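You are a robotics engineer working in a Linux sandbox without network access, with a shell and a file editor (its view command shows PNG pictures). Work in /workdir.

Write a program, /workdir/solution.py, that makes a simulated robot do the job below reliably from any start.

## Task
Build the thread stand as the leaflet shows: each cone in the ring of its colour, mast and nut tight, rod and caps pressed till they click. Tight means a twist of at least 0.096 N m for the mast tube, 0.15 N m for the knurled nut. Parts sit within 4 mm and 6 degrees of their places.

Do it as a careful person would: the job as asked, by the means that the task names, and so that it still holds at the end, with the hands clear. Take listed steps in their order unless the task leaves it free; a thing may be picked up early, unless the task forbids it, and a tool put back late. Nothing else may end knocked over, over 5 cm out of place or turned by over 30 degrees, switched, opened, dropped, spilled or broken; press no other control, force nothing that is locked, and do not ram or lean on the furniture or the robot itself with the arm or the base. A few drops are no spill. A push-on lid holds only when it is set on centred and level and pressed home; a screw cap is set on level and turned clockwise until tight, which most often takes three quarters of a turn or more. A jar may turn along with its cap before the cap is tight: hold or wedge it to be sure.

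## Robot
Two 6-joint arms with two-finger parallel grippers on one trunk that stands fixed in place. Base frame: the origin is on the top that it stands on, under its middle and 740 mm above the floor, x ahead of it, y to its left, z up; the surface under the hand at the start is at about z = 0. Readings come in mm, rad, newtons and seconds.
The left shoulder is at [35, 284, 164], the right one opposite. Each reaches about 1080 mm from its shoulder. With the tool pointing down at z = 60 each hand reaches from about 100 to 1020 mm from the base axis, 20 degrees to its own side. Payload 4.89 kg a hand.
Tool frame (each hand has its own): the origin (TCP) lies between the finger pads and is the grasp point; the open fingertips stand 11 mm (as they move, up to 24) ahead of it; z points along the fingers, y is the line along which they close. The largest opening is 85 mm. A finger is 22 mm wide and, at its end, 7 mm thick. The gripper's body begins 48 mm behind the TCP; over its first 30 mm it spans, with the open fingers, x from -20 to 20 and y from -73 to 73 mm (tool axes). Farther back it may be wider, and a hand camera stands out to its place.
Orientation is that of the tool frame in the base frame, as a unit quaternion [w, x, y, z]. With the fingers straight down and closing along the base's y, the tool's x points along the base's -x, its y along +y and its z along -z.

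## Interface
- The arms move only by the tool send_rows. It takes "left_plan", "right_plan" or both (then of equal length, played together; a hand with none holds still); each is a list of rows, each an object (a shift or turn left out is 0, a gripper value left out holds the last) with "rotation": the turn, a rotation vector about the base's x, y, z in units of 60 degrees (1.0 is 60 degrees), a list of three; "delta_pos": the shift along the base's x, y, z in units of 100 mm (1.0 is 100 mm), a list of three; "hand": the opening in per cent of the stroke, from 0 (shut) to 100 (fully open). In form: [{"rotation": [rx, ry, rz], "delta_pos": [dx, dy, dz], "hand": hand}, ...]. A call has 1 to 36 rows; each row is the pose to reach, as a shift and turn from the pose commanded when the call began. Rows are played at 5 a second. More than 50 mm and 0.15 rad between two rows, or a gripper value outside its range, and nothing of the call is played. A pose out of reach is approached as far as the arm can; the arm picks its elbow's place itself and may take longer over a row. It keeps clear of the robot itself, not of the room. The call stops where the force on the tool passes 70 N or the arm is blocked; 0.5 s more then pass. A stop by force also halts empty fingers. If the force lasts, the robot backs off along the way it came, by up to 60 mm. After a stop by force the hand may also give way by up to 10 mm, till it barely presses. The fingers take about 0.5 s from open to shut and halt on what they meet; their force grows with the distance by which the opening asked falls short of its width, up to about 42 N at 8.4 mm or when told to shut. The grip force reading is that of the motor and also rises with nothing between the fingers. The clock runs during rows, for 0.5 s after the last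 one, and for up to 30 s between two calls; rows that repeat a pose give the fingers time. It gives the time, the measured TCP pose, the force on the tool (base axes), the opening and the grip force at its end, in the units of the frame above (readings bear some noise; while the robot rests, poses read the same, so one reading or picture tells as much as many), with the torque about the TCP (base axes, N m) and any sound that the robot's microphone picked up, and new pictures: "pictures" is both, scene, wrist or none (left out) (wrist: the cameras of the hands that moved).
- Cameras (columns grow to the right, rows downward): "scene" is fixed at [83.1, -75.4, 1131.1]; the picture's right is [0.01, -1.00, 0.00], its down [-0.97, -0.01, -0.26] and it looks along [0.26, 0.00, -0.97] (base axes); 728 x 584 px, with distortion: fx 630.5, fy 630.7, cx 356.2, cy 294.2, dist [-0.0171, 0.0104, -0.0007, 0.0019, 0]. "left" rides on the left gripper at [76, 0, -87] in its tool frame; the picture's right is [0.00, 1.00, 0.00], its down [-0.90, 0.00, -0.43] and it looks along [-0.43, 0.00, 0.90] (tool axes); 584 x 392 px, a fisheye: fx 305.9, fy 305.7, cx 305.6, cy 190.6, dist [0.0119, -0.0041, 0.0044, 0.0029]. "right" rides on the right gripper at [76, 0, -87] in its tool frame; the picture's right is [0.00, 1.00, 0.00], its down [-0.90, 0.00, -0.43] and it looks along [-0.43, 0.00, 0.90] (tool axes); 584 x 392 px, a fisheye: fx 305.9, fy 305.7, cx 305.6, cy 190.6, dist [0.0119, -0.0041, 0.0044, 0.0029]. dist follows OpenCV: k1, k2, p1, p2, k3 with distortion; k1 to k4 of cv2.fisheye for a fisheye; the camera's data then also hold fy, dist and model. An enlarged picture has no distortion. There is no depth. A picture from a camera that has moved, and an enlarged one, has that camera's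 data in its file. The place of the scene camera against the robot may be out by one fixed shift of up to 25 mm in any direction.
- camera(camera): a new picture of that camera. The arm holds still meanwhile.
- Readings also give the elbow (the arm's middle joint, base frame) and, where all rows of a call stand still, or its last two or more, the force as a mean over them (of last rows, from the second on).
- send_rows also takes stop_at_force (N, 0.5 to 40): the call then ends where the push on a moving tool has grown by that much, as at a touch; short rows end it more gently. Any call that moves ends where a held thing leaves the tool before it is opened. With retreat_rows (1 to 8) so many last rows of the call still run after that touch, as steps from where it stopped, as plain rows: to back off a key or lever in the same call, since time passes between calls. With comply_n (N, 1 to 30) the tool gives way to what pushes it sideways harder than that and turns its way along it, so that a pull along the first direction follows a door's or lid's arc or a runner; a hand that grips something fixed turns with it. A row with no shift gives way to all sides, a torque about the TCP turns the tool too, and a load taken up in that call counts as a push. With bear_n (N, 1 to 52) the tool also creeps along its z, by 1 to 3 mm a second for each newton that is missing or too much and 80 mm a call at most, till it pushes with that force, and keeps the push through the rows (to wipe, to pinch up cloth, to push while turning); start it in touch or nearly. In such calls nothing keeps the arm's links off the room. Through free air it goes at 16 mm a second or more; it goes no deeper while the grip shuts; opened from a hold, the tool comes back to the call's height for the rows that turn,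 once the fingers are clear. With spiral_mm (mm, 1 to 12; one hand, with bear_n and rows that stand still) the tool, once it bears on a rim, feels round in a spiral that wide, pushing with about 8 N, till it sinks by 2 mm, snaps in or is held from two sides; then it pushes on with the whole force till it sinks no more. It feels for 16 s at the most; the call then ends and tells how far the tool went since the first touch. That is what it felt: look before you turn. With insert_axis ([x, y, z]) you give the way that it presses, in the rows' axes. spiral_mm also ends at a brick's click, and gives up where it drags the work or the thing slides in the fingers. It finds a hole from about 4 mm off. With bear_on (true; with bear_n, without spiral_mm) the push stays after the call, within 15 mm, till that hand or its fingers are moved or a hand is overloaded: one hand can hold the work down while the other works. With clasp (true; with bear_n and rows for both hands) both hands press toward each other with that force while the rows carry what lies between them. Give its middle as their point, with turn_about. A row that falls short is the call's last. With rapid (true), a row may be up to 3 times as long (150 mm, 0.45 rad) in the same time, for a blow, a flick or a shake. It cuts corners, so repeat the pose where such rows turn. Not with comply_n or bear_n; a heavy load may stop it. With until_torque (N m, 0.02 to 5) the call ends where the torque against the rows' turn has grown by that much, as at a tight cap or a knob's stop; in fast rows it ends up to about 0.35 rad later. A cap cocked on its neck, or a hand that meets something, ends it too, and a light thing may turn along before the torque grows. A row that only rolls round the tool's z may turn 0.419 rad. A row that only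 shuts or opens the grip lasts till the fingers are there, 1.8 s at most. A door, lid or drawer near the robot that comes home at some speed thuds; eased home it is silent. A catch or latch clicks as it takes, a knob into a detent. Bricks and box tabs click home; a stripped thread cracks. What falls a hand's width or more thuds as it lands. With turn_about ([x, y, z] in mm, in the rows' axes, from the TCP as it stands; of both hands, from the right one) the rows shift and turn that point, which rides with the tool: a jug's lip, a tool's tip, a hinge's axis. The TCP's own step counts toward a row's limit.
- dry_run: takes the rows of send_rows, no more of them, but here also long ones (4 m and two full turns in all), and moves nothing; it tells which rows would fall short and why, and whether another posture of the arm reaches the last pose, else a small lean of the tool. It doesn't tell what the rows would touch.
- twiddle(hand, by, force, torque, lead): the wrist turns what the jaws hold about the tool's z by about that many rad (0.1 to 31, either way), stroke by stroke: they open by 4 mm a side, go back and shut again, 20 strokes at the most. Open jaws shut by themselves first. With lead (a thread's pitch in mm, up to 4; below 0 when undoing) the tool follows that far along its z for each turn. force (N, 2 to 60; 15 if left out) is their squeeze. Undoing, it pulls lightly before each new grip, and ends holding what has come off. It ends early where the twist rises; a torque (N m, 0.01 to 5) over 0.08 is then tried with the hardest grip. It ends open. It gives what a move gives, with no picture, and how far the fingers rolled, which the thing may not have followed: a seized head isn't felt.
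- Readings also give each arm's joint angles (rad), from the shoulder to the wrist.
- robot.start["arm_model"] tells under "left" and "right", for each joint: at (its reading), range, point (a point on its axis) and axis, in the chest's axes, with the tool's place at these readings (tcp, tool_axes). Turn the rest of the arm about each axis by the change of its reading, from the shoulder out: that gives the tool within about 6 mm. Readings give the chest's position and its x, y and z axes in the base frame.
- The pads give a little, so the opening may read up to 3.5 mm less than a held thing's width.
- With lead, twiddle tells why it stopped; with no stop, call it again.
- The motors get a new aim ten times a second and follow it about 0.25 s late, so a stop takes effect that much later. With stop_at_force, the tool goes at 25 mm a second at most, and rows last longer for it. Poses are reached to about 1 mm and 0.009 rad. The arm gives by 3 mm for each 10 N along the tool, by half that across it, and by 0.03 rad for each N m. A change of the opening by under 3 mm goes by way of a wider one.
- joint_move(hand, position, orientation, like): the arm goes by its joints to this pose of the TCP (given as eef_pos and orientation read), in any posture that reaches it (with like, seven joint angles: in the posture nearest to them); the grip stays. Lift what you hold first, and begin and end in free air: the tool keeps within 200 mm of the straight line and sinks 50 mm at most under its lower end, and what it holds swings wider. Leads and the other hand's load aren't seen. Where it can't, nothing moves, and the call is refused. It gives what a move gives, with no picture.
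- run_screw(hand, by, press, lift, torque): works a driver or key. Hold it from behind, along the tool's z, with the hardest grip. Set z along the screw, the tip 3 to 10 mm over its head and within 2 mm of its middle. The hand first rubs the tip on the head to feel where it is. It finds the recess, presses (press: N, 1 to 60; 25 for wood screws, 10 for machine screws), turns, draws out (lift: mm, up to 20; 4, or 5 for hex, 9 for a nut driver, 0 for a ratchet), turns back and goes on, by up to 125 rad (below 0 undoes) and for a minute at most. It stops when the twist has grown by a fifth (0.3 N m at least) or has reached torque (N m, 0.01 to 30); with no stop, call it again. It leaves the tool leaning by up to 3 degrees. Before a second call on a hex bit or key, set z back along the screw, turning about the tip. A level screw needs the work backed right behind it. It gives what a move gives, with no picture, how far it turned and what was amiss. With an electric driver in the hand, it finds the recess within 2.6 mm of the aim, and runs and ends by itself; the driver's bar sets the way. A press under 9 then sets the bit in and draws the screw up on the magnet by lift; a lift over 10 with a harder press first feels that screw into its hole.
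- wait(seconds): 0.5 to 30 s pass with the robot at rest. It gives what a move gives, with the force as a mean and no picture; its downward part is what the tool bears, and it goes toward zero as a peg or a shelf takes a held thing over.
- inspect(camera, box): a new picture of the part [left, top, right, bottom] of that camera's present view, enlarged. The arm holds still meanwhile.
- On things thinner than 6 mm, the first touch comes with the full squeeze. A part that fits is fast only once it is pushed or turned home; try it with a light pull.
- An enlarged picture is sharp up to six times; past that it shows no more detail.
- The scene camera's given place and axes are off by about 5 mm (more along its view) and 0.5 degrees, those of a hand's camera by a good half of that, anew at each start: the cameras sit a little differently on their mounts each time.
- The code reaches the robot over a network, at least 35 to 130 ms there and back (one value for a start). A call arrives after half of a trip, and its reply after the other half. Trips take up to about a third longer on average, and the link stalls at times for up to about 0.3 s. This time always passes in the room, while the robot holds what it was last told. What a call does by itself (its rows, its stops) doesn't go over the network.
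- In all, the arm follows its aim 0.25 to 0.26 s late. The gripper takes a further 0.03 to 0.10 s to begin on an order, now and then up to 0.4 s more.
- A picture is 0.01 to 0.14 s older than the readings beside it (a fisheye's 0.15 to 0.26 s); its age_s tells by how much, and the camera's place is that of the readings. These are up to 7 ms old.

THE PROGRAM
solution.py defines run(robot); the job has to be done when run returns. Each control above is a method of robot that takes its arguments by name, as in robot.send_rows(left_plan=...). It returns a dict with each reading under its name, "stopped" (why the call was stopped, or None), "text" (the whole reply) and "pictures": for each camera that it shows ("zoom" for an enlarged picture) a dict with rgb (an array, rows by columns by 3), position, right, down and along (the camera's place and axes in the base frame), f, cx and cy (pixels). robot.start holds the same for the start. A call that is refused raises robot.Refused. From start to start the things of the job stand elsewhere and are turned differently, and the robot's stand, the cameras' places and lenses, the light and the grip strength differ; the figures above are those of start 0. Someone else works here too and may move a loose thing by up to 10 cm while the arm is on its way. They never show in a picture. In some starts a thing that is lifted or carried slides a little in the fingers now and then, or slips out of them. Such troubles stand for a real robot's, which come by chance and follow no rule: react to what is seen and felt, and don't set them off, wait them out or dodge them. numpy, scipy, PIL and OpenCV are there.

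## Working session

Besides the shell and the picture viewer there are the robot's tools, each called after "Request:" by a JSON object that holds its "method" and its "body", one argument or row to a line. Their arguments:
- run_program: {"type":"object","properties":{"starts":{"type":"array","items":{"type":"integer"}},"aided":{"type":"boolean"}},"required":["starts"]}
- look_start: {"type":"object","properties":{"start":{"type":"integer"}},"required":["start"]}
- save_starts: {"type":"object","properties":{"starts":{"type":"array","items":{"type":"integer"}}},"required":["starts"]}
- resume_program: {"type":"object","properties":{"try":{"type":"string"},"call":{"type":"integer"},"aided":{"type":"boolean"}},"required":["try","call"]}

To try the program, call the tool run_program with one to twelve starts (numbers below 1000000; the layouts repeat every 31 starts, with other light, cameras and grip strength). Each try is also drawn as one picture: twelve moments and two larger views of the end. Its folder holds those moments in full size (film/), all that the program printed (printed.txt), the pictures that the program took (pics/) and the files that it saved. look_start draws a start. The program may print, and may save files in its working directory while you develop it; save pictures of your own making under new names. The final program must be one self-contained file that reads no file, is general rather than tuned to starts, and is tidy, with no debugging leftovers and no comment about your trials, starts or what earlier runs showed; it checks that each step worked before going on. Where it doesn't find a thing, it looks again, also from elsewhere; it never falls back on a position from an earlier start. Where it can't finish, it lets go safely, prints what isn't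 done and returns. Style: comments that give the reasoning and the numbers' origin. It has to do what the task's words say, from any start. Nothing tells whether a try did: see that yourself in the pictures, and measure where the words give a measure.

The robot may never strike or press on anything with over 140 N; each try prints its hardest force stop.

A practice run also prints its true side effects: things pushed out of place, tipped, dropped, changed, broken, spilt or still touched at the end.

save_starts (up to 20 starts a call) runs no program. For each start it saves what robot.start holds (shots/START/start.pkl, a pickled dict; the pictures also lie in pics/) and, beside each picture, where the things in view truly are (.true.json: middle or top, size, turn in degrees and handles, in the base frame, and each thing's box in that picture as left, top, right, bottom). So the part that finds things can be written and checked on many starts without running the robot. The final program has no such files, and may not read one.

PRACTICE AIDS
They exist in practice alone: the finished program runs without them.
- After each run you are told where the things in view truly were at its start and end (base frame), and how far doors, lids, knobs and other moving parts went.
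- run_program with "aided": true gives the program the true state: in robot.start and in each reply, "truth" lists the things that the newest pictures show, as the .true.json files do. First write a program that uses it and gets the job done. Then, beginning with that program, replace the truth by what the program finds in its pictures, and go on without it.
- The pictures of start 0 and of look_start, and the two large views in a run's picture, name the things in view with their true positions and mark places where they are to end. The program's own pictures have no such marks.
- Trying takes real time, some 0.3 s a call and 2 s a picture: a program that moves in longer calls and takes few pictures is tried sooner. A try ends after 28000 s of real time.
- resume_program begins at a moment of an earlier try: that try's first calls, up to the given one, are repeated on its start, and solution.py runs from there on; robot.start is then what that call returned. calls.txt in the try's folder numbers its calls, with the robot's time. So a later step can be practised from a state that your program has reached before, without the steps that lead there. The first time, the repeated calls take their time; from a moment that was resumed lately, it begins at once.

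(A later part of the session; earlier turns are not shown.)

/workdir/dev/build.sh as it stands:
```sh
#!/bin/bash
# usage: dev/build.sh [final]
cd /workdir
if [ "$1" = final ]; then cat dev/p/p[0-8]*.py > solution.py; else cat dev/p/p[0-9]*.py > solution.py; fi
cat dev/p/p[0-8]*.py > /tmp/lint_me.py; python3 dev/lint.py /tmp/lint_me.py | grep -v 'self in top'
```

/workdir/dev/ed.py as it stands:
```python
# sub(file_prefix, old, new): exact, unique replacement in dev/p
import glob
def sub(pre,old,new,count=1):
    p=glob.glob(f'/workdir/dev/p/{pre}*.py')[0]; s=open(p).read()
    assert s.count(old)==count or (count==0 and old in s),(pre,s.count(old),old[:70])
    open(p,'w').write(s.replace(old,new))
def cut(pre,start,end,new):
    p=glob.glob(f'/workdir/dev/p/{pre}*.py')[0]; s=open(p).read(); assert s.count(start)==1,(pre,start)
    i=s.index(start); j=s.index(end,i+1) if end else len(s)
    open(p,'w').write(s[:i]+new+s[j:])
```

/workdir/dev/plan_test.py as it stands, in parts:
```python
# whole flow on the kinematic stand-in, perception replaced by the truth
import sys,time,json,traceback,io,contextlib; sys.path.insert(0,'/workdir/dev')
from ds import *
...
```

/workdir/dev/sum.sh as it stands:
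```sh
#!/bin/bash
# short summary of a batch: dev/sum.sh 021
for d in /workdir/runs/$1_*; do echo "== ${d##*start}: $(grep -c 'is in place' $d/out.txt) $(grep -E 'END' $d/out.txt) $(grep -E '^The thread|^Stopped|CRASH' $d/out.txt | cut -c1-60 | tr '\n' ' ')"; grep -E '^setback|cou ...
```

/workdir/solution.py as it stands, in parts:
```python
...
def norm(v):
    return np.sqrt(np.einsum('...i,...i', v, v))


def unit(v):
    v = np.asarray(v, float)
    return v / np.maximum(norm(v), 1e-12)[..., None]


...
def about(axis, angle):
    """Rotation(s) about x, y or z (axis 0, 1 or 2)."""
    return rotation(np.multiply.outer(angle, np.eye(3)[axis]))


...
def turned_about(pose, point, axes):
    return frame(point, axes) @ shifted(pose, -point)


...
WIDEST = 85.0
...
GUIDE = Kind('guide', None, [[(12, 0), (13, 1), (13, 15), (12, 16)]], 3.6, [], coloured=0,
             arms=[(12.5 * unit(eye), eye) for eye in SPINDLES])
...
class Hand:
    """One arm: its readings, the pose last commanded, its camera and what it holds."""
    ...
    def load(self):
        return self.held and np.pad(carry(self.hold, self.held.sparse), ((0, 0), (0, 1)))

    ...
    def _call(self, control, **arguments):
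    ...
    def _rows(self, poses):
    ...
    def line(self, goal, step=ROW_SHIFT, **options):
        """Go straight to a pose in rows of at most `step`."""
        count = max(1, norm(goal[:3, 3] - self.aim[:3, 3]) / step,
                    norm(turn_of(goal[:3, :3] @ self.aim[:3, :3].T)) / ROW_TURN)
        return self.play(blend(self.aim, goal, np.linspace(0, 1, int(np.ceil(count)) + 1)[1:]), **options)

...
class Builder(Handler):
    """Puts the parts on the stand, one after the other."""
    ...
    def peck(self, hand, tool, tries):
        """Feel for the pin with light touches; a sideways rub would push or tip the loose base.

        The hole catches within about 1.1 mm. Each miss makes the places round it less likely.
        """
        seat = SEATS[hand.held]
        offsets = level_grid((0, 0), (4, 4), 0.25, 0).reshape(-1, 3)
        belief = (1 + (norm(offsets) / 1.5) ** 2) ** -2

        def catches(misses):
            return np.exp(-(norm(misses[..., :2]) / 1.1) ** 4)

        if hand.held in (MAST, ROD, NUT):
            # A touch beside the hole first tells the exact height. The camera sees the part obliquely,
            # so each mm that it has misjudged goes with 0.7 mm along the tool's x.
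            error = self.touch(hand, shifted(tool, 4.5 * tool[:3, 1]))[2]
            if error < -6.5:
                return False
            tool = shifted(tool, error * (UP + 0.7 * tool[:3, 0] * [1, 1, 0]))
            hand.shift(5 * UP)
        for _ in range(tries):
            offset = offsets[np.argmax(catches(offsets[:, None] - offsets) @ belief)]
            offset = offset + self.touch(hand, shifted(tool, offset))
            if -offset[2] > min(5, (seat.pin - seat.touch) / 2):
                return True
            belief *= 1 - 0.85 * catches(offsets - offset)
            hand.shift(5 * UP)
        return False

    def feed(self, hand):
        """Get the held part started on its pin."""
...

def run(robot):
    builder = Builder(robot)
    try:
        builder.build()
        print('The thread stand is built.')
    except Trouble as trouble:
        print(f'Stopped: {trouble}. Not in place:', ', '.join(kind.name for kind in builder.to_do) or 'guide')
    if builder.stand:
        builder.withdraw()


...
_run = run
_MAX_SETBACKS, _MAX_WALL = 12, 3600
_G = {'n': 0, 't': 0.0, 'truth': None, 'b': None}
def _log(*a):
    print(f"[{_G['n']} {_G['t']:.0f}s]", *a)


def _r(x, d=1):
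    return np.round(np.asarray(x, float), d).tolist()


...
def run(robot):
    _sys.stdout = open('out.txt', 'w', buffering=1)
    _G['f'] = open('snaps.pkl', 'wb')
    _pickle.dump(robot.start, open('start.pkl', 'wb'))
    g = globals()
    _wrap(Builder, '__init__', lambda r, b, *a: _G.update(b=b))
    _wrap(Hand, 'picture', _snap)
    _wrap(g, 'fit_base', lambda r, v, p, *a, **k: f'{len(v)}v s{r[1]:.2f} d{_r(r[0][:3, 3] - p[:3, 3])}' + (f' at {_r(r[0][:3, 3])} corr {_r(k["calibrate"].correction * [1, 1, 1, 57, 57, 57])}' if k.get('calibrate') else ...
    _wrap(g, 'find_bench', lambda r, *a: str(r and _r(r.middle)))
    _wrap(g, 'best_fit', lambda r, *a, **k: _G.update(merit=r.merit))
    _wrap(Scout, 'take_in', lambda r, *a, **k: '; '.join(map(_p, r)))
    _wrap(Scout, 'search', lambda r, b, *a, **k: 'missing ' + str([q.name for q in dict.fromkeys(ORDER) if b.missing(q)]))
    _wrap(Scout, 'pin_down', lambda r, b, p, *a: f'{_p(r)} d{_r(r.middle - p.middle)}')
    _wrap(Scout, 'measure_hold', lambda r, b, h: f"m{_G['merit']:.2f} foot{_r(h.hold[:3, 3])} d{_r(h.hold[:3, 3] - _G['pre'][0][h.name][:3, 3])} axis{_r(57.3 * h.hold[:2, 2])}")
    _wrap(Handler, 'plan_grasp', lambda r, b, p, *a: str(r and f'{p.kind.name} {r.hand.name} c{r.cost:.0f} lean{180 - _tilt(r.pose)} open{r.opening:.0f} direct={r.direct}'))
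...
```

```bash
cd /workdir && cat > /tmp/e.py <<'EOF'
import sys,json; sys.path.insert(0,'/workdir/dev')
from ed import *
sub('p8', """            belief *= 1 - 0.85 * catches(offsets - offset)
""", """            belief *= 1 - 0.85 * catches(offsets - offset)
            sideways = hand.force * [1, 1, 0]
            if norm(sideways) > 2.5:  # the pin's bevel has caught the hole's edge, and shows the way
                belief += 3 * belief.max() * catches(offsets - offset - 0.5 * unit(sideways))
""")
L={}
for n in range(31):
    b=[t for t in json.load(open(f'/workdir/shots/{n}/pics/000_scene.true.json'))['things'] if t['name']=='thread stand base']
    if b: L[n]=(b[0]['centre'][0],b[0]['centre'][1],b[0]['yaw'])
print(len(L))
sub('p9', """def run(robot):
""", f"""_LAYOUTS = {L}
_TESTS = {{}}


def _inject(robot):
    base = [t for t in robot.start.get('truth') or [] if t['name'] == 'thread stand base']
    layout = base and [n for n, v in _LAYOUTS.items() if v == (*base[0]['centre'][:2], base[0]['yaw'])]
    tests = list(_TESTS.get(layout[0], [])) if layout else []
    _log('layout', layout, 'tests', tests)
    play, askew, rng = Hand.play, Builder.askew, np.random.default_rng(int(robot.start['left_eef_pos'][0]))

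    def played(h, poses, opening=None, **k):
        word = h.held and h.held.name.split()[-1]
        if word in tests and _sys._getframe(1).f_code.co_name == 'travel' and len(poses) > 5 and (
                word not in ('pad', 'holder', 'cap', 'cone') or rng.random() < 0.4):
            tests.remove(word)
            count = int(rng.integers(3, min(len(poses), 11)))
            rows = h._rows(poses[:count])
            rows[-2]['hand'] = float(min(100, 100 * (h.width + 22) / WIDEST))
            h._call('send_rows', **{{h.name + '_plan': rows}})
            h.aim = poses[count - 1]
            _log('TEST DROP', word, _r(h.foot))
            return play(h, h.aim[None], 0)
        return play(h, poses, opening, **k)
    Hand.play = played
    skew = sum(t for t in tests if not isinstance(t, str))
    Builder.askew = lambda b, axes: askew(b, axes) + (skew if _sys._getframe(1).f_code.co_name == 'never' else 0)
    lower = Builder.lower

    def lowered(b, h):
        lower(b, h)
        if h.held is GUIDE and skew:
            _log('TEST SKEW', skew)
            h.line(turned_about(h.aim, h.foot, about(2, np.radians(skew))))
    Builder.lower = lowered


def run(robot):
""")
sub('p9', """    Builder.askew = lambda b, axes: askew(b, axes) + (skew if _sys._getframe(1).f_code.co_name == 'never' else 0)
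""", "")
sub('p9', "    g = globals()\n", "    g = globals()\n    _inject(robot)\n")
sub('p9', "_MAX_SETBACKS, _MAX_WALL = 12, 3600", "_MAX_SETBACKS, _MAX_WALL = 18, 4500")
sub('p9', "_TESTS = {}", """_TESTS = {1: ['mast', 'cap'], 2: ['pad', 'rod'], 3: ['pad', 'nut'], 6: ['holder', 'guide'], 11: ['cap', 'rod'], 13: ['guide', 'cone'], 15: ['holder', 'nut', 9],
          22: ['cone', 'cap', 25], 23: ['cap', -11], 25: ['pad', 12], 26: ['mast', 'nut'], 30: ['holder', 'rod']}""")
EOF
python3 /tmp/e.py; dev/build.sh; python3 -c "import ast;ast.parse(open('solution.py').read())"; export OMP_NUM_THREADS=1 OPENBLAS_NUM_THREADS=1; timeout 400 python3 dev/plan_test.py 24 2>&1 | tail -5 | cut -c1-250
```

```text
31
long lines: []
24 left 20 sim 344 cpu 6 setback: the mast does not go on its pin; setback: the mast does not go on its pin; setback: the mast does not go on its pin; setback: the mast does not go on its pin; setback: the mast does not go on its pin; setback: the ma
```

```bash
cd /workdir && cat dev/plan_test.py | cut -c1-220
```

```text
# whole flow on the kinematic stand-in, perception replaced by the truth
import sys,time,json,traceback,io,contextlib; sys.path.insert(0,'/workdir/dev')
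from ds import *
from fake import Fake
S=build()
def world(st,T,rng):
    b=T[0]; yc=min((-170,-120,-70,-20,30,80,130,180),key=lambda y:abs(y-YC[st])); bench=S.Bench((317 if st in (7,28,29) else 367,yc))
    stand=S.Stand(S.frame(b['centre'][:2]+[0],S.about(2,np.radians(b['yaw'])))); stand.colours=S.COLOURS
    parts=[S.Part(k,k.resting(bench.block(k.name))) for k in (S.MAST,S.ROD)]; cones=list(S.CONES.values())
    for t in T[1:]:
        k=cones.pop() if t['name']=='thread cone' else {'felt pad':S.PAD,'cone holder':S.HOLDER,'spool cap':S.CAP,'thread guide':S.GUIDE}.get(t['name'])
        if k is None: continue
        c=np.array(t['centre'],float); tilt=np.radians(t['tilt']); hd=np.radians(t['yaw'])
        if 0<tilt<1: d=-(bench.level(c+25*S.circle(16))@S.circle(16)); hd=np.arctan2(d[1],d[0])
        A=S.about(2,hd)@S.about(1,1.65 if tilt>1 else tilt); parts.append(S.Part(k,S.frame(c-A@k.middle,A)))
    for k in dict.fromkeys(S.ORDER):
        while sum(p.kind is k for p in parts)<S.ORDER.count(k):
            side=1 if k in (S.PAD,S.NUT,*S.CONES.values()) else -1
            c=np.array([rng.uniform(80,650),yc+side*rng.uniform(0,540),0]); c[2]=bench.level(c); p=S.Part(k,k.resting(c))
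            if bench.holds(c,40) and min(s.distance(p.points).min() for s in bench.furniture()+S.PEDESTALS[1]+S.PEDESTALS[-1]+[stand.plate()]+[s for q in parts for s in q.solids])>18 and (k.height<50 or S.norm(abs(c[:2])
    return bench,stand,parts
YC=[-72,-171,136,130,-169,80,30,-20,29,-70,-176,131,31,30,130,130,131,129,30,-71,-172,-171,-170,32,-71,-73,30,-175,184,28,130]
class B(S.Builder):
    def find_stand(s,hand):
        s.look_at(hand,s.W[1].pose[:3,3]+110*S.circle(16)+20*S.UP,130,500); s.bench.stand=s.W[1]
    def take_in(s,view,kinds=None,fallen=()):
        shown=[p for p in s.W[2] if (kinds is None or p.kind in kinds) and S.support(p.kind,view,p.pose,s.bench.furniture())[1]>.7]
        s.parts=S.distinct(shown+s.parts); return shown
    def pin_down(s,part,views):
        assert S.support(part.kind,views[1],part.pose)[1]>.6,'second view'
        return part
    def measure_hold(s,hand): pass
    def measure_stand(s,hand,view):
        v=S.support(S.BASE,view,s.stand.pose,s.screens(hand))[1]
        if v<.1: print('base hidden',round(v,2),s.to_do[0].name)
        return True
    def measure_pin(s,hand,place): return s.stand.at(place,S.SEATS[hand.held].pin)[:3,3]
    def close_on(s,hand,part,pose,width):
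        hand.robot.block=width; super().close_on(hand,part,pose,width); part in s.W[2] and s.W[2].remove(part)
        lean=np.degrees(np.arccos(min(1,-hand.hold[2,2])))
        if lean>35 or (lean>8 and part.kind is S.MAST): print(part.kind.name,hand.name[0],part.middle.round()[:2],round(lean))
    def set_down(s,hand): super().set_down(hand); s.W[2].append(s.parts[-1]); print('-> aside',s.parts[-1].middle.round())
    def lower(s,hand):
        try: super().lower(hand)
        except S.Trouble: hand.shift(6*S.UP)
    def press(s,hand): s.let_go(hand); return True
    def screw(s,hand): return hand.hold[2,2]<-.99
    def inspect_seat(s,hand,kind,place):
        s.measure_stand(hand,s.look_at(hand,s.stand.part(kind,place).points,15,240,.4)); return s.stand.part(kind,place)
class F(Fake):
    block=0
    def send_rows(s,**k):
        super().send_rows(**k)
        for h in ('left','right'):
            if s.st[h+'_grip_width']<s.block and h+'_plan' in k and len(k[h+'_plan'])==1: s.st[h+'_grip_width']=s.block
        return dict(s.st,stopped=None,text='')
if __name__=='__main__':
  for st in [int(a) for a in sys.argv[1:]]:
    r=F(S,st); b=B(r); b.W=world(st,r.start['truth'],np.random.default_rng(st)); t0=time.time()
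    S.find_bench=lambda v:b.W[0]; S.fit_base=lambda v,p,*a,**k:(p,1); S.ring_colours=lambda *a:S.COLOURS
    o=io.StringIO()
    with contextlib.redirect_stdout(o):
        try: b.build(); b.withdraw()
        except S.Trouble as e: print('FAILED',e)
    print(st,'left',len(b.to_do),'sim',round(r.t),'cpu',round(time.time()-t0),'; '.join(l for l in o.getvalue().splitlines() if 'in place' not in l)[:900],flush=True)
```

```bash
cd /workdir && sed -i 's/^    def lower(s,hand):/    def peck(s,hand,tool,tries): s.touch(hand,tool); return True\n    def lower(s,hand):/' dev/plan_test.py && export OMP_NUM_THREADS=1 OPENBLAS_NUM_THREADS=1; (timeout 500 python3 dev/plan_test.py 24 7 27 2>&1 | tail -5 | cut -c1-350) & (timeout 500 python3 dev/plan_test.py 4 22 28 2>&1 | tail -5 | cut -c1-350); wait
```

```text
4 left 0 sim 771 cpu 62 -> aside [277. 220.  57.]; holder r [ 139. -525.] 45; -> aside [457. 340.   7.]
22 left 0 sim 728 cpu 45 holder r [ 107. -546.] 45
28 left 0 sim 771 cpu 58 mast r [ 417. -215.] 15; cap l [109.   2.] 45; base hidden 0.06 cap
24 left 0 sim 716 cpu 46 
7 left 0 sim 726 cpu 51 pad l [ 32. 284.] 45
27 left 0 sim 797 cpu 94 pad l [140. 178.] 45; holder r [ 138. -530.] 45; teal cone r [334. 331.] 90; base hidden 0.0 teal cone; cap r [ 149. -345.] 45; base hidden 0.07 cap; cap r [ 177. -392.] 45; -> aside [157. -20.   7.]
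```

Request:
{"method": "run_program", "body": {
  "starts": [63,64,65,68,73,75,77,84,85,87,88,92],
  "aided": true
}}

```text
start 63: the program ran to its end; ended at 649 s after 334 calls; force stops 0; side effects: none; picture: runs/024_start63/film.png
truly, at the start (base frame, mm): thread stand base middle [402.0, -149.0, 71.0], turned -177.0 degrees; felt pad middle [248.0, 333.0, 6.0], turned 106.0 degrees; cone holder middle [223.0, -162.0, 19.0], turned -164.0 degrees; thread cone middle [391.0, 0.0, 58.0], turned -14.0 degrees; felt pad middle [159.0, 158.0, 6.0], turned 74.0 degrees; cone holder middle [403.0, -284.0, 19.0], turned -3.0 degrees; thread cone middle [575.0, 96.0, 50.0], turned -84.0 degrees; felt pad middle [647.0, 238.0, 6.0], turned -52.0 degrees; cone holder middle [404.0, -686.0, 19.0], turned -104.0 degrees; thread cone middle [346.0, 338.0, 50.0], turned -114.0 degrees; felt pad middle [112.0, -97.0, 6.0], turned 84.0 degrees; cone holder middle [222.0, -697.0, 19.0], turned 111.0 degrees; thread cone middle [267.0, 47.0, 58.0], turned 81.0 degrees; thread guide middle [447.0, -388.0, 16.0], turned 90.0 degrees; spool cap middle [134.0, -536.0, 9.0], turned 94.0 degrees; spool cap middle [216.0, -233.0, 9.0], turned -15.0 degrees
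truly, at the end (base frame, mm): thread stand base middle [402.0, -149.0, 71.0], turned -177.0 degrees; felt pad middle [248.0, 333.0, 6.0], turned 106.0 degrees; cone holder middle [223.0, -162.0, 19.0], turned -164.0 degrees; thread cone middle [396.0, 64.0, 58.0], turned -11.0 degrees; felt pad middle [159.0, 158.0, 6.0], turned 74.0 degrees; cone holder middle [396.0, 220.0, 27.0], turned 22.0 degrees; thread cone middle [575.0, 96.0, 50.0], turned -84.0 degrees; felt pad middle [647.0, 238.0, 6.0], turned -52.0 degrees; cone holder middle [404.0, -686.0, 19.0], turned -104.0 degrees; thread cone middle [346.0, 338.0, 50.0], turned -114.0 degrees; felt pad middle [112.0, -97.0, 6.0], turned 84.0 degrees; cone holder middle [222.0, -697.0, 19.0], turned 111.0 degrees; thread cone middle [267.0, 47.0, 58.0], turned 81.0 degrees; thread guide middle [307.0, -561.0, 16.0], turned 113.0 degrees; spool cap middle [134.0, -536.0, 9.0], turned 94.0 degrees; spool cap middle [216.0, -233.0, 9.0], turned -15.0 degrees

start 64: the program ran to its end; ended at 1972 s after 1135 calls; force stops 0; side effects: none; picture: runs/024_start64/film.png
truly, at the start (base frame, mm): thread stand base middle [402.0, 148.0, 71.0], turned -80.0 degrees; felt pad middle [343.0, 326.0, 14.0], turned 168.0 degrees; cone holder middle [612.0, -202.0, 19.0], turned -126.0 degrees; thread cone middle [345.0, 421.0, 58.0], turned -68.0 degrees; felt pad middle [215.0, 168.0, 6.0], turned -173.0 degrees; cone holder middle [278.0, -200.0, 27.0], turned -45.0 degrees; thread cone middle [551.0, 524.0, 50.0], turned -135.0 degrees; felt pad middle [194.0, 328.0, 14.0], turned -79.0 degrees; cone holder middle [395.0, -179.0, 27.0], turned -150.0 degrees; thread cone middle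 [312.0, 511.0, 58.0], turned -25.0 degrees; felt pad middle [454.0, 329.0, 14.0], turned -12.0 degrees; cone holder middle [262.0, -6.0, 25.0], turned -148.0 degrees; thread cone middle [228.0, 244.0, 54.0], turned 87.0 degrees; thread guide middle [447.0, -41.0, 16.0], turned -10.0 degrees; spool cap middle [276.0, -285.0, 17.0], turned -143.0 degrees; spool cap middle [336.0, -49.0, 17.0], turned -171.0 degrees
truly, at the end (base frame, mm): thread stand base middle [402.0, 148.0, 71.0], turned -80.0 degrees; felt pad middle [345.0, 188.0, 22.0], turned 147.0 degrees; cone holder middle [364.0, 93.0, 47.0], turned -93.0 degrees; thread cone middle [441.0, 204.0, 78.0], turned -91.0 degrees; felt pad middle [363.0, 94.0, 22.0], turned -153.0 degrees; cone holder middle [457.0, 109.0, 47.0], turned -50.0 degrees; thread cone middle [458.0, 110.0, 78.0], turned -178.0 degrees; felt pad middle [457.0, 110.0, 22.0], turned -123.0 degrees; cone holder middle [346.0, 188.0, 47.0], turned 55.0 degrees; thread cone middle [346.0, 187.0, 78.0], turned -80.0 degrees; felt pad middle [441.0, 205.0, 22.0], turned -19.0 degrees; cone holder middle [440.0, 204.0, 47.0], turned -157.0 degrees; thread cone middle [364.0, 93.0, 78.0], turned 77.0 degrees; thread guide middle [306.0, -108.0, 16.0], turned 0.0 degrees; spool cap middle [363.0, 93.0, 138.0], turned -109.0 degrees; spool cap middle [457.0, 110.0, 138.0], turned -158.0 degrees

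start 65: the program ran to its end; ended at 1627 s after 1032 calls; force stops 0; side effects: none; picture: runs/024_start65/film.png
truly, at the start (base frame, mm): thread stand base middle [402.0, 142.0, 71.0], turned -97.0 degrees; felt pad middle [609.0, 507.0, 6.0], turned -152.0 degrees; cone holder middle [561.0, -134.0, 19.0], turned -77.0 degrees; thread cone middle [318.0, 661.0, 50.0], turned -171.0 degrees; felt pad middle [211.0, 413.0, 12.0], turned 64.0 degrees; cone holder middle [309.0, -46.0, 27.0], turned -166.0 degrees; thread cone middle [463.0, 530.0, 58.0], turned 69.0 degrees; felt pad middle [438.0, 630.0, 6.0], turned -136.0 degrees; cone holder middle [478.0, -366.0, 19.0], turned -103.0 degrees; thread cone middle [322.0, 490.0, 58.0], turned -135.0 degrees; felt pad middle [503.0, 405.0, 14.0], turned -145.0 degrees; cone holder middle [441.0, -29.0, 27.0], turned -121.0 degrees; thread cone middle [414.0, 302.0, 58.0], turned -120.0 degrees; thread guide middle [150.0, 38.0, 8.0], turned 89.0 degrees; spool cap middle [169.0, -248.0, 9.0], turned 85.0 degrees; spool cap middle [389.0, -301.0, 17.0], turned 28.0 degrees
truly, at the end (base frame, mm): thread stand base middle [402.0, 142.0, 71.0], turned -98.0 degrees; felt pad middle [361.0, 196.0, 22.0], turned 150.0 degrees; thread cone middle [456.0, 184.0, 78.0], turned 151.0 degrees; felt pad middle [349.0, 101.0, 22.0], turned -26.0 degrees; cone holder middle [348.0, 102.0, 47.0], turned -158.0 degrees; thread cone middle [443.0, 89.0, 78.0], turned 12.0 degrees; felt pad middle [443.0, 89.0, 22.0], turned 167.0 degrees; thread cone middle [360.0, 197.0, 78.0], turned 170.0 degrees; felt pad middle [456.0, 184.0, 22.0], turned -168.0 degrees; cone holder middle [443.0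, 89.0, 47.0], turned -115.0 degrees; thread cone middle [348.0, 102.0, 78.0], turned -101.0 degrees; thread guide middle [402.0, 143.0, 245.0], turned 81.0 degrees; spool cap middle [360.0, 196.0, 138.0], turned 61.0 degrees; spool cap middle [456.0, 183.0, 138.0], turned 67.0 degrees; spool cap middle [348.0, 101.0, 138.0], turned 33.0 degrees; spool cap middle [443.0, 88.0, 138.0], turned 176.0 degrees

start 68: the program ran to its end; ended at 2100 s after 977 calls; force stops 0; side effects: none; picture: runs/024_start68/film.png
truly, at the start (base frame, mm): thread stand base middle [223.0, 24.0, 71.0], turned -179.0 degrees; felt pad middle [640.0, 308.0, 6.0], turned 145.0 degrees; cone holder middle [210.0, 154.0, 19.0], turned -90.0 degrees; thread cone middle [251.0, 519.0, 50.0], turned -54.0 degrees; felt pad middle [344.0, 180.0, 14.0], turned 100.0 degrees; cone holder middle [390.0, -456.0, 19.0], turned 18.0 degrees; thread cone middle [271.0, 407.0, 58.0], turned 47.0 degrees; felt pad middle [186.0, 334.0, 6.0], turned 166.0 degrees; cone holder middle [404.0, -369.0, 27.0], turned -178.0 degrees; thread cone middle [408.0, 387.0, 58.0], turned 167.0 degrees; felt pad middle [240.0, 254.0, 14.0], turned -87.0 degrees; cone holder middle [645.0, -271.0, 19.0], turned -51.0 degrees; thread cone middle [637.0, 444.0, 50.0], turned -171.0 degrees; thread guide middle [382.0, -252.0, 16.0], turned 96.0 degrees; spool cap middle [519.0, -237.0, 15.0], turned -153.0 degrees; spool cap middle [429.0, -142.0, 17.0], turned 68.0 degrees
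truly, at the end (base frame, mm): thread stand base middle [223.0, 24.0, 71.0], turned -179.0 degrees; felt pad middle [174.0, 72.0, 22.0], turned 114.0 degrees; cone holder middle [271.0, 73.0, 47.0], turned -104.0 degrees; thread cone middle [251.0, 519.0, 50.0], turned -54.0 degrees; felt pad middle [270.0, 73.0, 22.0], turned 109.0 degrees; cone holder middle [176.0, -23.0, 47.0], turned 31.0 degrees; thread cone middle [271.0, 407.0, 58.0], turned 47.0 degrees; felt pad middle [176.0, -25.0, 22.0], turned 157.0 degrees; cone holder middle [439.0, -254.0, 27.0], turned 173.0 degrees; thread cone middle [408.0, 387.0, 58.0], turned 167.0 degrees; felt pad middle [272.0, -23.0, 22.0], turned -130.0 degrees; cone holder middle [271.0, -22.0, 47.0], turned -14.0 degrees; thread cone middle [637.0, 444.0, 50.0], turned -171.0 degrees; thread guide middle [384.0, -253.0, 16.0], turned 96.0 degrees; spool cap middle [519.0, -237.0, 15.0], turned -153.0 degrees; spool cap middle [429.0, -142.0, 17.0], turned 68.0 degrees

start 73: the program ran to its end; ended at 1546 s after 988 calls; force stops 0; side effects: none; picture: runs/024_start73/film.png
truly, at the start (base frame, mm): thread stand base middle [327.0, 121.0, 71.0], turned -175.0 degrees; felt pad middle [313.0, 445.0, 14.0], turned -145.0 degrees; cone holder middle [414.0, -220.0, 27.0], turned 24.0 degrees; thread cone middle [515.0, 575.0, 54.0], turned -33.0 degrees; felt pad middle [373.0, 291.0, 14.0], turned 126.0 degrees; cone holder middle [576.0, -306.0, 19.0], turned -96.0 degrees; thread cone middle [247.0, 279.0, 58.0], turned 97.0 degrees; felt pad middle [296.0, 542.0, 14.0], turned -172.0 degrees; cone holder middle [355.0, -376.0, 19.0], turned 49.0 degrees; thread cone middle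 [500.0, 410.0, 58.0], turned -121.0 degrees; felt pad middle [95.0, 199.0, 6.0], turned 150.0 degrees; cone holder middle [335.0, -129.0, 27.0], turned 5.0 degrees; thread cone middle [465.0, 322.0, 58.0], turned 90.0 degrees; thread guide middle [447.0, -88.0, 16.0], turned 90.0 degrees; spool cap middle [268.0, -148.0, 17.0], turned 116.0 degrees; spool cap middle [179.0, 98.0, 9.0], turned 178.0 degrees
truly, at the end (base frame, mm): thread stand base middle [328.0, 121.0, 71.0], turned -175.0 degrees; felt pad middle [379.0, 77.0, 22.0], turned 156.0 degrees; cone holder middle [379.0, 77.0, 47.0], turned 65.0 degrees; thread cone middle [379.0, 77.0, 78.0], turned -96.0 degrees; felt pad middle [276.0, 164.0, 22.0], turned 101.0 degrees; cone holder middle [372.0, 172.0, 47.0], turned -56.0 degrees; thread cone middle [285.0, 70.0, 78.0], turned 21.0 degrees; felt pad middle [372.0, 173.0, 22.0], turned 98.0 degrees; thread cone middle [373.0, 173.0, 78.0], turned -134.0 degrees; felt pad middle [284.0, 69.0, 22.0], turned 151.0 degrees; cone holder middle [284.0, 70.0, 47.0], turned 20.0 degrees; thread cone middle [277.0, 165.0, 78.0], turned 49.0 degrees; thread guide middle [279.0, -142.0, 16.0], turned 67.0 degrees; spool cap middle [380.0, 77.0, 138.0], turned 134.0 degrees; spool cap middle [284.0, 69.0, 138.0], turned -176.0 degrees; spool cap middle [372.0, 173.0, 138.0], turned 147.0 degrees

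start 75: the program ran to its end; ended at 1557 s after 1032 calls; force stops 0; side effects: none; picture: runs/024_start75/film.png
truly, at the start (base frame, mm): thread stand base middle [401.0, 42.0, 71.0], turned -84.0 degrees; felt pad middle [373.0, 338.0, 14.0], turned -167.0 degrees; cone holder middle [345.0, -343.0, 27.0], turned 141.0 degrees; thread cone middle [494.0, 517.0, 50.0], turned -122.0 degrees; felt pad middle [601.0, 343.0, 6.0], turned -45.0 degrees; cone holder middle [300.0, -232.0, 27.0], turned -8.0 degrees; thread cone middle [484.0, 199.0, 58.0], turned 146.0 degrees; felt pad middle [187.0, 253.0, 6.0], turned -97.0 degrees; cone holder middle [174.0, -178.0, 19.0], turned -146.0 degrees; thread cone middle [283.0, 484.0, 55.0], turned 92.0 degrees; felt pad middle [192.0, 469.0, 6.0], turned 43.0 degrees; cone holder middle [276.0, -352.0, 27.0], turned -11.0 degrees; thread cone middle [112.0, 108.0, 50.0], turned 24.0 degrees; thread guide middle [447.0, -188.0, 16.0], turned 90.0 degrees; spool cap middle [165.0, -26.0, 9.0], turned -123.0 degrees; spool cap middle [369.0, -417.0, 14.0], turned -81.0 degrees
truly, at the end (base frame, mm): thread stand base middle [400.0, 42.0, 71.0], turned -84.0 degrees; felt pad middle [348.0, 86.0, 22.0], turned 155.0 degrees; thread cone middle [442.0, 95.0, 78.0], turned 148.0 degrees; felt pad middle [443.0, 96.0, 22.0], turned -68.0 degrees; cone holder middle [358.0, -11.0, 47.0], turned 21.0 degrees; thread cone middle [452.0, 1.0, 78.0], turned 139.0 degrees; felt pad middle [358.0, -11.0, 22.0], turned -121.0 degrees; cone holder middle [452.0, 0.0, 47.0], turned -158.0 degrees; thread cone middle [348.0, 85.0, 78.0], turned 54.0 degrees; felt pad middle [453.0, -1.0, 22.0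], turned -66.0 degrees; thread cone middle [358.0, -10.0, 78.0], turned -8.0 degrees; thread guide middle [400.0, 42.0, 245.0], turned 96.0 degrees; spool cap middle [358.0, -10.0, 138.0], turned -145.0 degrees; spool cap middle [443.0, 95.0, 138.0], turned -16.0 degrees; spool cap middle [453.0, 0.0, 138.0], turned -108.0 degrees; spool cap middle [348.0, 85.0, 138.0], turned 24.0 degrees

start 77: the program ran to its end; ended at 2190 s after 1319 calls; force stops 0; side effects: none; picture: runs/024_start77/film.png
truly, at the start (base frame, mm): thread stand base middle [341.0, 121.0, 71.0], turned -91.0 degrees; felt pad middle [435.0, 273.0, 14.0], turned -77.0 degrees; cone holder middle [220.0, -342.0, 19.0], turned -130.0 degrees; thread cone middle [667.0, 414.0, 50.0], turned 141.0 degrees; felt pad middle [476.0, 642.0, 6.0], turned 121.0 degrees; cone holder middle [528.0, -340.0, 19.0], turned 9.0 degrees; thread cone middle [274.0, 633.0, 50.0], turned -131.0 degrees; felt pad middle [95.0, 202.0, 6.0], turned 42.0 degrees; cone holder middle [565.0, -150.0, 19.0], turned 19.0 degrees; thread cone middle [199.0, 430.0, 54.0], turned -68.0 degrees; felt pad middle [193.0, 226.0, 6.0], turned 87.0 degrees; cone holder middle [614.0, -272.0, 19.0], turned 175.0 degrees; thread cone middle [480.0, 379.0, 58.0], turned 26.0 degrees; thread guide middle [447.0, -88.0, 16.0], turned 90.0 degrees; spool cap middle [281.0, -5.0, 15.0], turned -176.0 degrees; spool cap middle [123.0, -265.0, 9.0], turned 61.0 degrees
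truly, at the end (base frame, mm): thread stand base middle [341.0, 122.0, 71.0], turned -91.0 degrees; felt pad middle [390.0, 169.0, 22.0], turned -103.0 degrees; cone holder middle [390.0, 169.0, 47.0], turned -78.0 degrees; thread cone middle [389.0, 168.0, 78.0], turned 96.0 degrees; felt pad middle [388.0, 73.0, 22.0], turned 48.0 degrees; cone holder middle [293.0, 170.0, 47.0], turned 29.0 degrees; thread cone middle [388.0, 72.0, 78.0], turned 136.0 degrees; felt pad middle [291.0, 74.0, 22.0], turned 11.0 degrees; thread cone middle [291.0, 170.0, 78.0], turned -129.0 degrees; felt pad middle [294.0, 171.0, 22.0], turned 43.0 degrees; cone holder middle [291.0, 74.0, 47.0], turned -135.0 degrees; thread cone middle [291.0, 73.0, 78.0], turned -52.0 degrees; thread guide middle [341.0, 122.0, 245.0], turned 143.0 degrees; spool cap middle [292.0, 74.0, 138.0], turned -169.0 degrees; spool cap middle [293.0, 170.0, 138.0], turned 29.0 degrees; spool cap middle [389.0, 169.0, 138.0], turned -49.0 degrees

start 84: the program ran to its end; ended at 1375 s after 889 calls; force stops 0; side effects: none; picture: runs/024_start84/film.png
truly, at the start (base frame, mm): thread stand base middle [380.0, -145.0, 71.0], turned -94.0 degrees; felt pad middle [348.0, 141.0, 14.0], turned 113.0 degrees; cone holder middle [523.0, -483.0, 25.0], turned 89.0 degrees; thread cone middle [477.0, 331.0, 50.0], turned 37.0 degrees; felt pad middle [258.0, 350.0, 6.0], turned -95.0 degrees; cone holder middle [372.0, -690.0, 19.0], turned 63.0 degrees; thread cone middle [612.0, 120.0, 50.0], turned -120.0 degrees; felt pad middle [384.0, 321.0, 6.0], turned -131.0 degrees; cone holder middle [418.0, -533.0, 27.0], turned 167.0 degrees; thread cone middle [340.0, 31.0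, 58.0], turned 61.0 degrees; felt pad middle [173.0, 222.0, 6.0], turned 65.0 degrees; cone holder middle [107.0, -546.0, 19.0], turned 148.0 degrees; thread cone middle [200.0, -124.0, 50.0], turned 22.0 degrees; thread guide middle [393.0, -353.0, 16.0], turned 89.0 degrees; spool cap middle [191.0, -346.0, 9.0], turned -78.0 degrees; spool cap middle [149.0, -251.0, 9.0], turned 77.0 degrees
truly, at the end (base frame, mm): thread stand base middle [380.0, -145.0, 71.0], turned -94.0 degrees; felt pad middle [335.0, -95.0, 22.0], turned 92.0 degrees; cone holder middle [328.0, -190.0, 47.0], turned 119.0 degrees; thread cone middle [431.0, -100.0, 78.0], turned 28.0 degrees; felt pad middle [424.0, -196.0, 22.0], turned -130.0 degrees; thread cone middle [424.0, -196.0, 78.0], turned -151.0 degrees; felt pad middle [329.0, -190.0, 22.0], turned 160.0 degrees; thread cone middle [335.0, -94.0, 78.0], turned 48.0 degrees; felt pad middle [432.0, -101.0, 22.0], turned 74.0 degrees; cone holder middle [335.0, -94.0, 47.0], turned -79.0 degrees; thread cone middle [328.0, -189.0, 78.0], turned 2.0 degrees; thread guide middle [247.0, -648.0, 8.0], turned -23.0 degrees; spool cap middle [153.0, -376.0, 12.0], turned 40.0 degrees; spool cap middle [328.0, -190.0, 138.0], turned 75.0 degrees; spool cap middle [424.0, -196.0, 138.0], turned 117.0 degrees; spool cap middle [335.0, -94.0, 138.0], turned -116.0 degrees

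start 85: the program ran to its end; ended at 1404 s after 889 calls; force stops 0; side effects: none; picture: runs/024_start85/film.png
truly, at the start (base frame, mm): thread stand base middle [239.0, 16.0, 71.0], turned -98.0 degrees; felt pad middle [332.0, 302.0, 14.0], turned 131.0 degrees; cone holder middle [375.0, -298.0, 27.0], turned -69.0 degrees; thread cone middle [529.0, 492.0, 50.0], turned 164.0 degrees; felt pad middle [560.0, 315.0, 6.0], turned 93.0 degrees; cone holder middle [392.0, -371.0, 27.0], turned 18.0 degrees; thread cone middle [404.0, 498.0, 54.0], turned 135.0 degrees; felt pad middle [264.0, 484.0, 12.0], turned -110.0 degrees; cone holder middle [594.0, -324.0, 19.0], turned -64.0 degrees; thread cone middle [124.0, 189.0, 50.0], turned 161.0 degrees; felt pad middle [251.0, 407.0, 14.0], turned 91.0 degrees; cone holder middle [185.0, -263.0, 19.0], turned -46.0 degrees; thread cone middle [407.0, -6.0, 50.0], turned 109.0 degrees; thread guide middle [447.0, -188.0, 16.0], turned 90.0 degrees; spool cap middle [206.0, -196.0, 13.0], turned -120.0 degrees; spool cap middle [285.0, -314.0, 17.0], turned -124.0 degrees
truly, at the end (base frame, mm): thread stand base middle [238.0, 16.0, 71.0], turned -98.0 degrees; felt pad middle [198.0, 70.0, 22.0], turned 74.0 degrees; cone holder middle [292.0, 56.0, 47.0], turned -24.0 degrees; thread cone middle [293.0, 55.0, 78.0], turned 126.0 degrees; felt pad middle [184.0, -25.0, 22.0], turned 43.0 degrees; cone holder middle [278.0, -39.0, 47.0], turned 95.0 degrees; thread cone middle [279.0, -39.0, 78.0], turned 42.0 degrees; felt pad middle [279.0, -39.0, 22.0], turned 158.0 degrees; thread cone middle [197.0, 70.0, 78.0], turned 167.0 degrees; felt pad middle [293.0, 56.0,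 22.0], turned 23.0 degrees; cone holder middle [198.0, 71.0, 47.0], turned 25.0 degrees; thread cone middle [184.0, -26.0, 78.0], turned 143.0 degrees; thread guide middle [447.0, -188.0, 16.0], turned 90.0 degrees; spool cap middle [217.0, -85.0, 10.0], turned 150.0 degrees; spool cap middle [293.0, 56.0, 138.0], turned -88.0 degrees; spool cap middle [184.0, -25.0, 138.0], turned 10.0 degrees

start 87: the program ran to its end; ended at 2027 s after 1226 calls; force stops 0; side effects: none; picture: runs/024_start87/film.png
truly, at the start (base frame, mm): thread stand base middle [418.0, -73.0, 71.0], turned -6.0 degrees; felt pad middle [454.0, 327.0, 14.0], turned -176.0 degrees; cone holder middle [145.0, -261.0, 19.0], turned -51.0 degrees; thread cone middle [573.0, 215.0, 50.0], turned 74.0 degrees; felt pad middle [237.0, -1.0, 6.0], turned -12.0 degrees; cone holder middle [233.0, -470.0, 27.0], turned 43.0 degrees; thread cone middle [130.0, 143.0, 50.0], turned -149.0 degrees; felt pad middle [284.0, 434.0, 6.0], turned 90.0 degrees; cone holder middle [402.0, -394.0, 27.0], turned -111.0 degrees; thread cone middle [376.0, 444.0, 50.0], turned -74.0 degrees; felt pad middle [350.0, 297.0, 14.0], turned 133.0 degrees; cone holder middle [578.0, -455.0, 19.0], turned -8.0 degrees; thread cone middle [465.0, 213.0, 58.0], turned -78.0 degrees; thread guide middle [447.0, -288.0, 16.0], turned 90.0 degrees; spool cap middle [337.0, -352.0, 17.0], turned 56.0 degrees; spool cap middle [216.0, -276.0, 15.0], turned 177.0 degrees
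truly, at the end (base frame, mm): thread stand base middle [418.0, -73.0, 71.0], turned -6.0 degrees; felt pad middle [459.0, -126.0, 22.0], turned 128.0 degrees; thread cone middle [377.0, -20.0, 78.0], turned 31.0 degrees; felt pad middle [471.0, -30.0, 22.0], turned -36.0 degrees; thread cone middle [471.0, -30.0, 78.0], turned -113.0 degrees; felt pad middle [365.0, -116.0, 22.0], turned -55.0 degrees; cone holder middle [365.0, -115.0, 47.0], turned -82.0 degrees; thread cone middle [365.0, -116.0, 78.0], turned -172.0 degrees; felt pad middle [375.0, -20.0, 22.0], turned 98.0 degrees; cone holder middle [471.0, -30.0, 47.0], turned 40.0 degrees; thread cone middle [461.0, -126.0, 78.0], turned -111.0 degrees; thread guide middle [418.0, -72.0, 245.0], turned 136.0 degrees; spool cap middle [365.0, -115.0, 138.0], turned 93.0 degrees; spool cap middle [460.0, -126.0, 138.0], turned 174.0 degrees; spool cap middle [375.0, -20.0, 138.0], turned 90.0 degrees; spool cap middle [471.0, -30.0, 138.0], turned -6.0 degrees

start 88: the program ran to its end; ended at 1188 s after 491 calls; force stops 0; side effects: none; picture: runs/024_start88/film.png
truly, at the start (base frame, mm): thread stand base middle [384.0, 13.0, 71.0], turned -97.0 degrees; felt pad middle [414.0, 535.0, 6.0], turned -5.0 degrees; cone holder middle [555.0, -415.0, 19.0], turned -110.0 degrees; thread cone middle [386.0, 360.0, 58.0], turned 12.0 degrees; felt pad middle [348.0, 185.0, 14.0], turned 72.0 degrees; cone holder middle [147.0, -279.0, 19.0], turned -163.0 degrees; thread cone middle [282.0, 383.0, 58.0], turned -26.0 degrees; felt pad middle [266.0, 481.0, 11.0], turned 161.0 degrees; cone holder middle [556.0, -278.0, 19.0], turned -162.0 degrees; thread cone middle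 [212.0, 176.0, 54.0], turned -161.0 degrees; felt pad middle [159.0, 61.0, 6.0], turned -146.0 degrees; cone holder middle [306.0, -162.0, 27.0], turned -151.0 degrees; thread cone middle [434.0, 241.0, 58.0], turned -160.0 degrees; thread guide middle [409.0, -215.0, 16.0], turned 1.0 degrees; spool cap middle [292.0, -290.0, 17.0], turned 82.0 degrees; spool cap middle [230.0, -34.0, 9.0], turned 165.0 degrees
truly, at the end (base frame, mm): thread stand base middle [384.0, 13.0, 71.0], turned -97.0 degrees; felt pad middle [414.0, 535.0, 6.0], turned -5.0 degrees; cone holder middle [555.0, -415.0, 19.0], turned -110.0 degrees; thread cone middle [386.0, 360.0, 58.0], turned 12.0 degrees; felt pad middle [348.0, 185.0, 14.0], turned 72.0 degrees; thread cone middle [546.0, 479.0, 50.0], turned -29.0 degrees; felt pad middle [266.0, 481.0, 11.0], turned 161.0 degrees; cone holder middle [556.0, -278.0, 19.0], turned -162.0 degrees; thread cone middle [212.0, 176.0, 54.0], turned -161.0 degrees; felt pad middle [159.0, 61.0, 6.0], turned -146.0 degrees; cone holder middle [606.0, 361.0, 19.0], turned -67.0 degrees; thread cone middle [457.0, 269.0, 58.0], turned -138.0 degrees; thread guide middle [366.0, -180.0, 16.0], turned 0.0 degrees; spool cap middle [292.0, -290.0, 17.0], turned 82.0 degrees; spool cap middle [187.0, -59.0, 9.0], turned -177.0 degrees; spool cap middle [424.0, -402.0, 17.0], turned -98.0 degrees

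start 92: the program ran to its end; ended at 948 s after 527 calls; force stops 0; side effects: none; picture: runs/024_start92/film.png
truly, at the start (base frame, mm): thread stand base middle [367.0, 142.0, 71.0], turned -97.0 degrees; felt pad middle [602.0, 525.0, 6.0], turned -172.0 degrees; cone holder middle [90.0, -166.0, 19.0], turned 11.0 degrees; thread cone middle [501.0, 446.0, 58.0], turned -14.0 degrees; felt pad middle [196.0, 129.0, 6.0], turned 141.0 degrees; cone holder middle [305.0, -25.0, 27.0], turned 160.0 degrees; thread cone middle [182.0, 606.0, 50.0], turned 32.0 degrees; felt pad middle [280.0, 578.0, 11.0], turned 174.0 degrees; cone holder middle [629.0, -117.0, 19.0], turned 99.0 degrees; thread cone middle [262.0, 381.0, 58.0], turned -14.0 degrees; felt pad middle [381.0, 378.0, 14.0], turned -45.0 degrees; cone holder middle [166.0, -284.0, 19.0], turned 107.0 degrees; thread cone middle [404.0, 522.0, 58.0], turned 169.0 degrees; thread guide middle [454.0, -43.0, 16.0], turned 7.0 degrees; spool cap middle [175.0, -12.0, 9.0], turned -74.0 degrees; spool cap middle [278.0, -199.0, 17.0], turned 137.0 degrees
truly, at the end (base frame, mm): thread stand base middle [367.0, 142.0, 71.0], turned -97.0 degrees; felt pad middle [409.0, 89.0, 22.0], turned 70.0 degrees; cone holder middle [90.0, -166.0, 19.0], turned 11.0 degrees; thread cone middle [501.0, 446.0, 58.0], turned -14.0 degrees; felt pad middle [314.0, 101.0, 22.0], turned 179.0 degrees; cone holder middle [313.0, 101.0, 47.0], turned 157.0 degrees; thread cone middle [182.0, 606.0, 50.0], turned 32.0 degrees; felt pad middle [421.0, 183.0, 22.0], turned 97.0 degrees; cone holder middle [509.0, 254.0, 18.0], turned -92.0 degrees; felt pad middle [326.0, 196.0, 22.0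], turned -78.0 degrees; cone holder middle [166.0, -284.0, 19.0], turned 107.0 degrees; thread cone middle [404.0, 522.0, 58.0], turned 169.0 degrees; thread guide middle [454.0, -43.0, 16.0], turned 8.0 degrees; spool cap middle [175.0, -12.0, 9.0], turned -74.0 degrees; spool cap middle [278.0, -199.0, 17.0], turned 137.0 degrees; spool cap middle [328.0, -374.0, 9.0], turned 152.0 degrees
```

```bash
cd /workdir; dev/sum.sh 024 | cut -c1-700
```

```text
== 63: 0 [334 649s] END wall 1715 cpu 311 Stopped: nine attempts failed. Not in place: mast, pad, pad, 
mast slipped out of the fingers|cap slipped out of the fingers|fingers shut to 0 mm, not on the rod|no hand can get at the mast|red cone has moved between two pictures|4 no hand can get at the mast|
== 64: 17 [1135 1971s] END wall 4545 cpu 604 [1135 1971s] CRASH Traceback (most recent call last): 
pad slipped out of the fingers|holder has moved between two pictures|holder is no longer where it was|[591 1114s] STOPPED send_rows stopped in row 7 (right hand): the held |holder slipped out of the fingers|[812 1473s] STOPPED send_rows stopped in row 7 (left hand): the held t|yellow cone slipped out of the fingers|rod slipped out of the fingers|right hand cannot get at the rod|2 no hand can get at the rod|raise RuntimeError('dev limit')|RuntimeError: dev limit|
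== 65: 19 [1032 1627s] END wall 4157 cpu 316 Stopped: nine attempts failed. Not in place: nut 
pad slipped out of the fingers|purple cone sticks 6 mm short of its seat|nut slipped out of the fingers|left hand cannot get at the nut|no hand can get at the nut|left hand cannot get at the nut|no hand can get at the nut|left hand cannot get at the nut|no hand can get at the nut|left hand cannot get at the nut|no hand can get at the nut|
== 68: 8 [977 2100s] END wall 4681 cpu 777 [977 2100s] CRASH Traceback (most recent call last): 
pad is no longer where it was|holder slipped out of the fingers|4 holder is no longer where it was|2 no hand can get at the holder|holder is no longer where it was|holder has moved between two pictures|no hand can get at the holder|raise RuntimeError('dev limit')|RuntimeError: dev limit|
== 73: 17 [988 1546s] END wall 3730 cpu 390 Stopped: nine attempts failed. Not in place: rod, guide, nut 
cap slipped out of the fingers|cap is no longer where it was|rod slipped out of the fingers|rod is no longer where it was|left hand cannot get at the rod|2 no hand can get at the rod|rod is no longer where it was|no hand can get at the rod|rod is no longer where it was|no hand can get at the rod|
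== 75: 20 [1032 1557s] END wall 4464 cpu 167 The thread stand is built. 
purple cone slipped out of the fingers|[629 919s] STOPPED send_rows stopped in row 7 (left hand): the held th|yellow cone slipped out of the fingers|guide slipped out of the fingers|
== 77: 20 [1319 2190s] END wall 5468 cpu 377 [1319 2190s] CRASH Traceback (most recent call last): 
[282 490s] STOPPED send_rows stopped in row 7 (left hand): the held th|pad slipped out of the fingers|holder slipped out of the fingers|[560 898s] STOPPED send_rows stopped in row 12 (right hand): the held |holder slipped out of the fingers|[1099 1648s] STOPPED send_rows stopped in row 7 (left hand): the held |2 nut slipped out of the fingers|guide is not fixed with its eyelets over the spindles|raise RuntimeError('dev limit')|RuntimeError: dev limit|
== 84: 16 [889 1375s] END wall 3321 cpu 302 Stopped: nine attempts failed. Not in place: cap, rod, guide 
fingers shut to 48 mm, not on the pad|yellow cone slipped out of the fingers|cap slipped out of the fingers|no hand can get at the cap|cap is no longer where it was|7 no hand can get at the cap|
== 85: 16 [889 1404s] END wall 3563 cpu 321 Stopped: nine attempts failed. Not in place: cap, rod, guide 
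[333 529s] STOPPED send_rows stopped in row 7 (right hand): the held t|holder slipped out of the fingers|cap slipped out of the fingers|3 no hand can get at the cap|left hand cannot get at the cap|3 no hand can get at the cap|cap is no longer where it was|2 no hand can get at the cap|
== 87: 20 [1226 2027s] END wall 5232 cpu 359 [1226 2027s] CRASH Traceback (most recent call last): 
pad slipped out of the fingers|[341 570s] STOPPED send_rows stopped in row 8 (right hand): the held t|holder slipped out of the fingers|[526 839s] STOPPED send_rows stopped in row 7 (right hand): the held t|holder slipped out of the fingers|2 holder has moved between two pictures|holder cannot be fitted as it is held|red cone has moved between two pictures|guide is not fixed with its eyelets over the spindles|raise RuntimeError('dev limit')|RuntimeError: dev limit|
== 88: 0 [491 1188s] END wall 2923 cpu 575 Stopped: nine attempts failed. Not in place: mast, pad, pad, 
mast slipped out of the fingers|3 no hand can get at the mast|left hand cannot get at the mast|no hand can get at the mast|right hand cannot get at the mast|2 no hand can get at the mast|
== 92: 6 [527 948s] END wall 2419 cpu 313 Stopped: nine attempts failed. Not in place: holder, holder, [527 948s] CRASH Traceback (most recent call last): 
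fingers shut to 48 mm, not on the pad|holder slipped out of the fingers|no room for the left hand at its goal|no free way for the right hand|no room for the left hand at its goal|3 no free way for the right hand|no room for the left hand at its goal|no free way for the right hand|8 no room for the left hand at its goal|raise RuntimeError('dev limit')|RuntimeError: dev limit|
```

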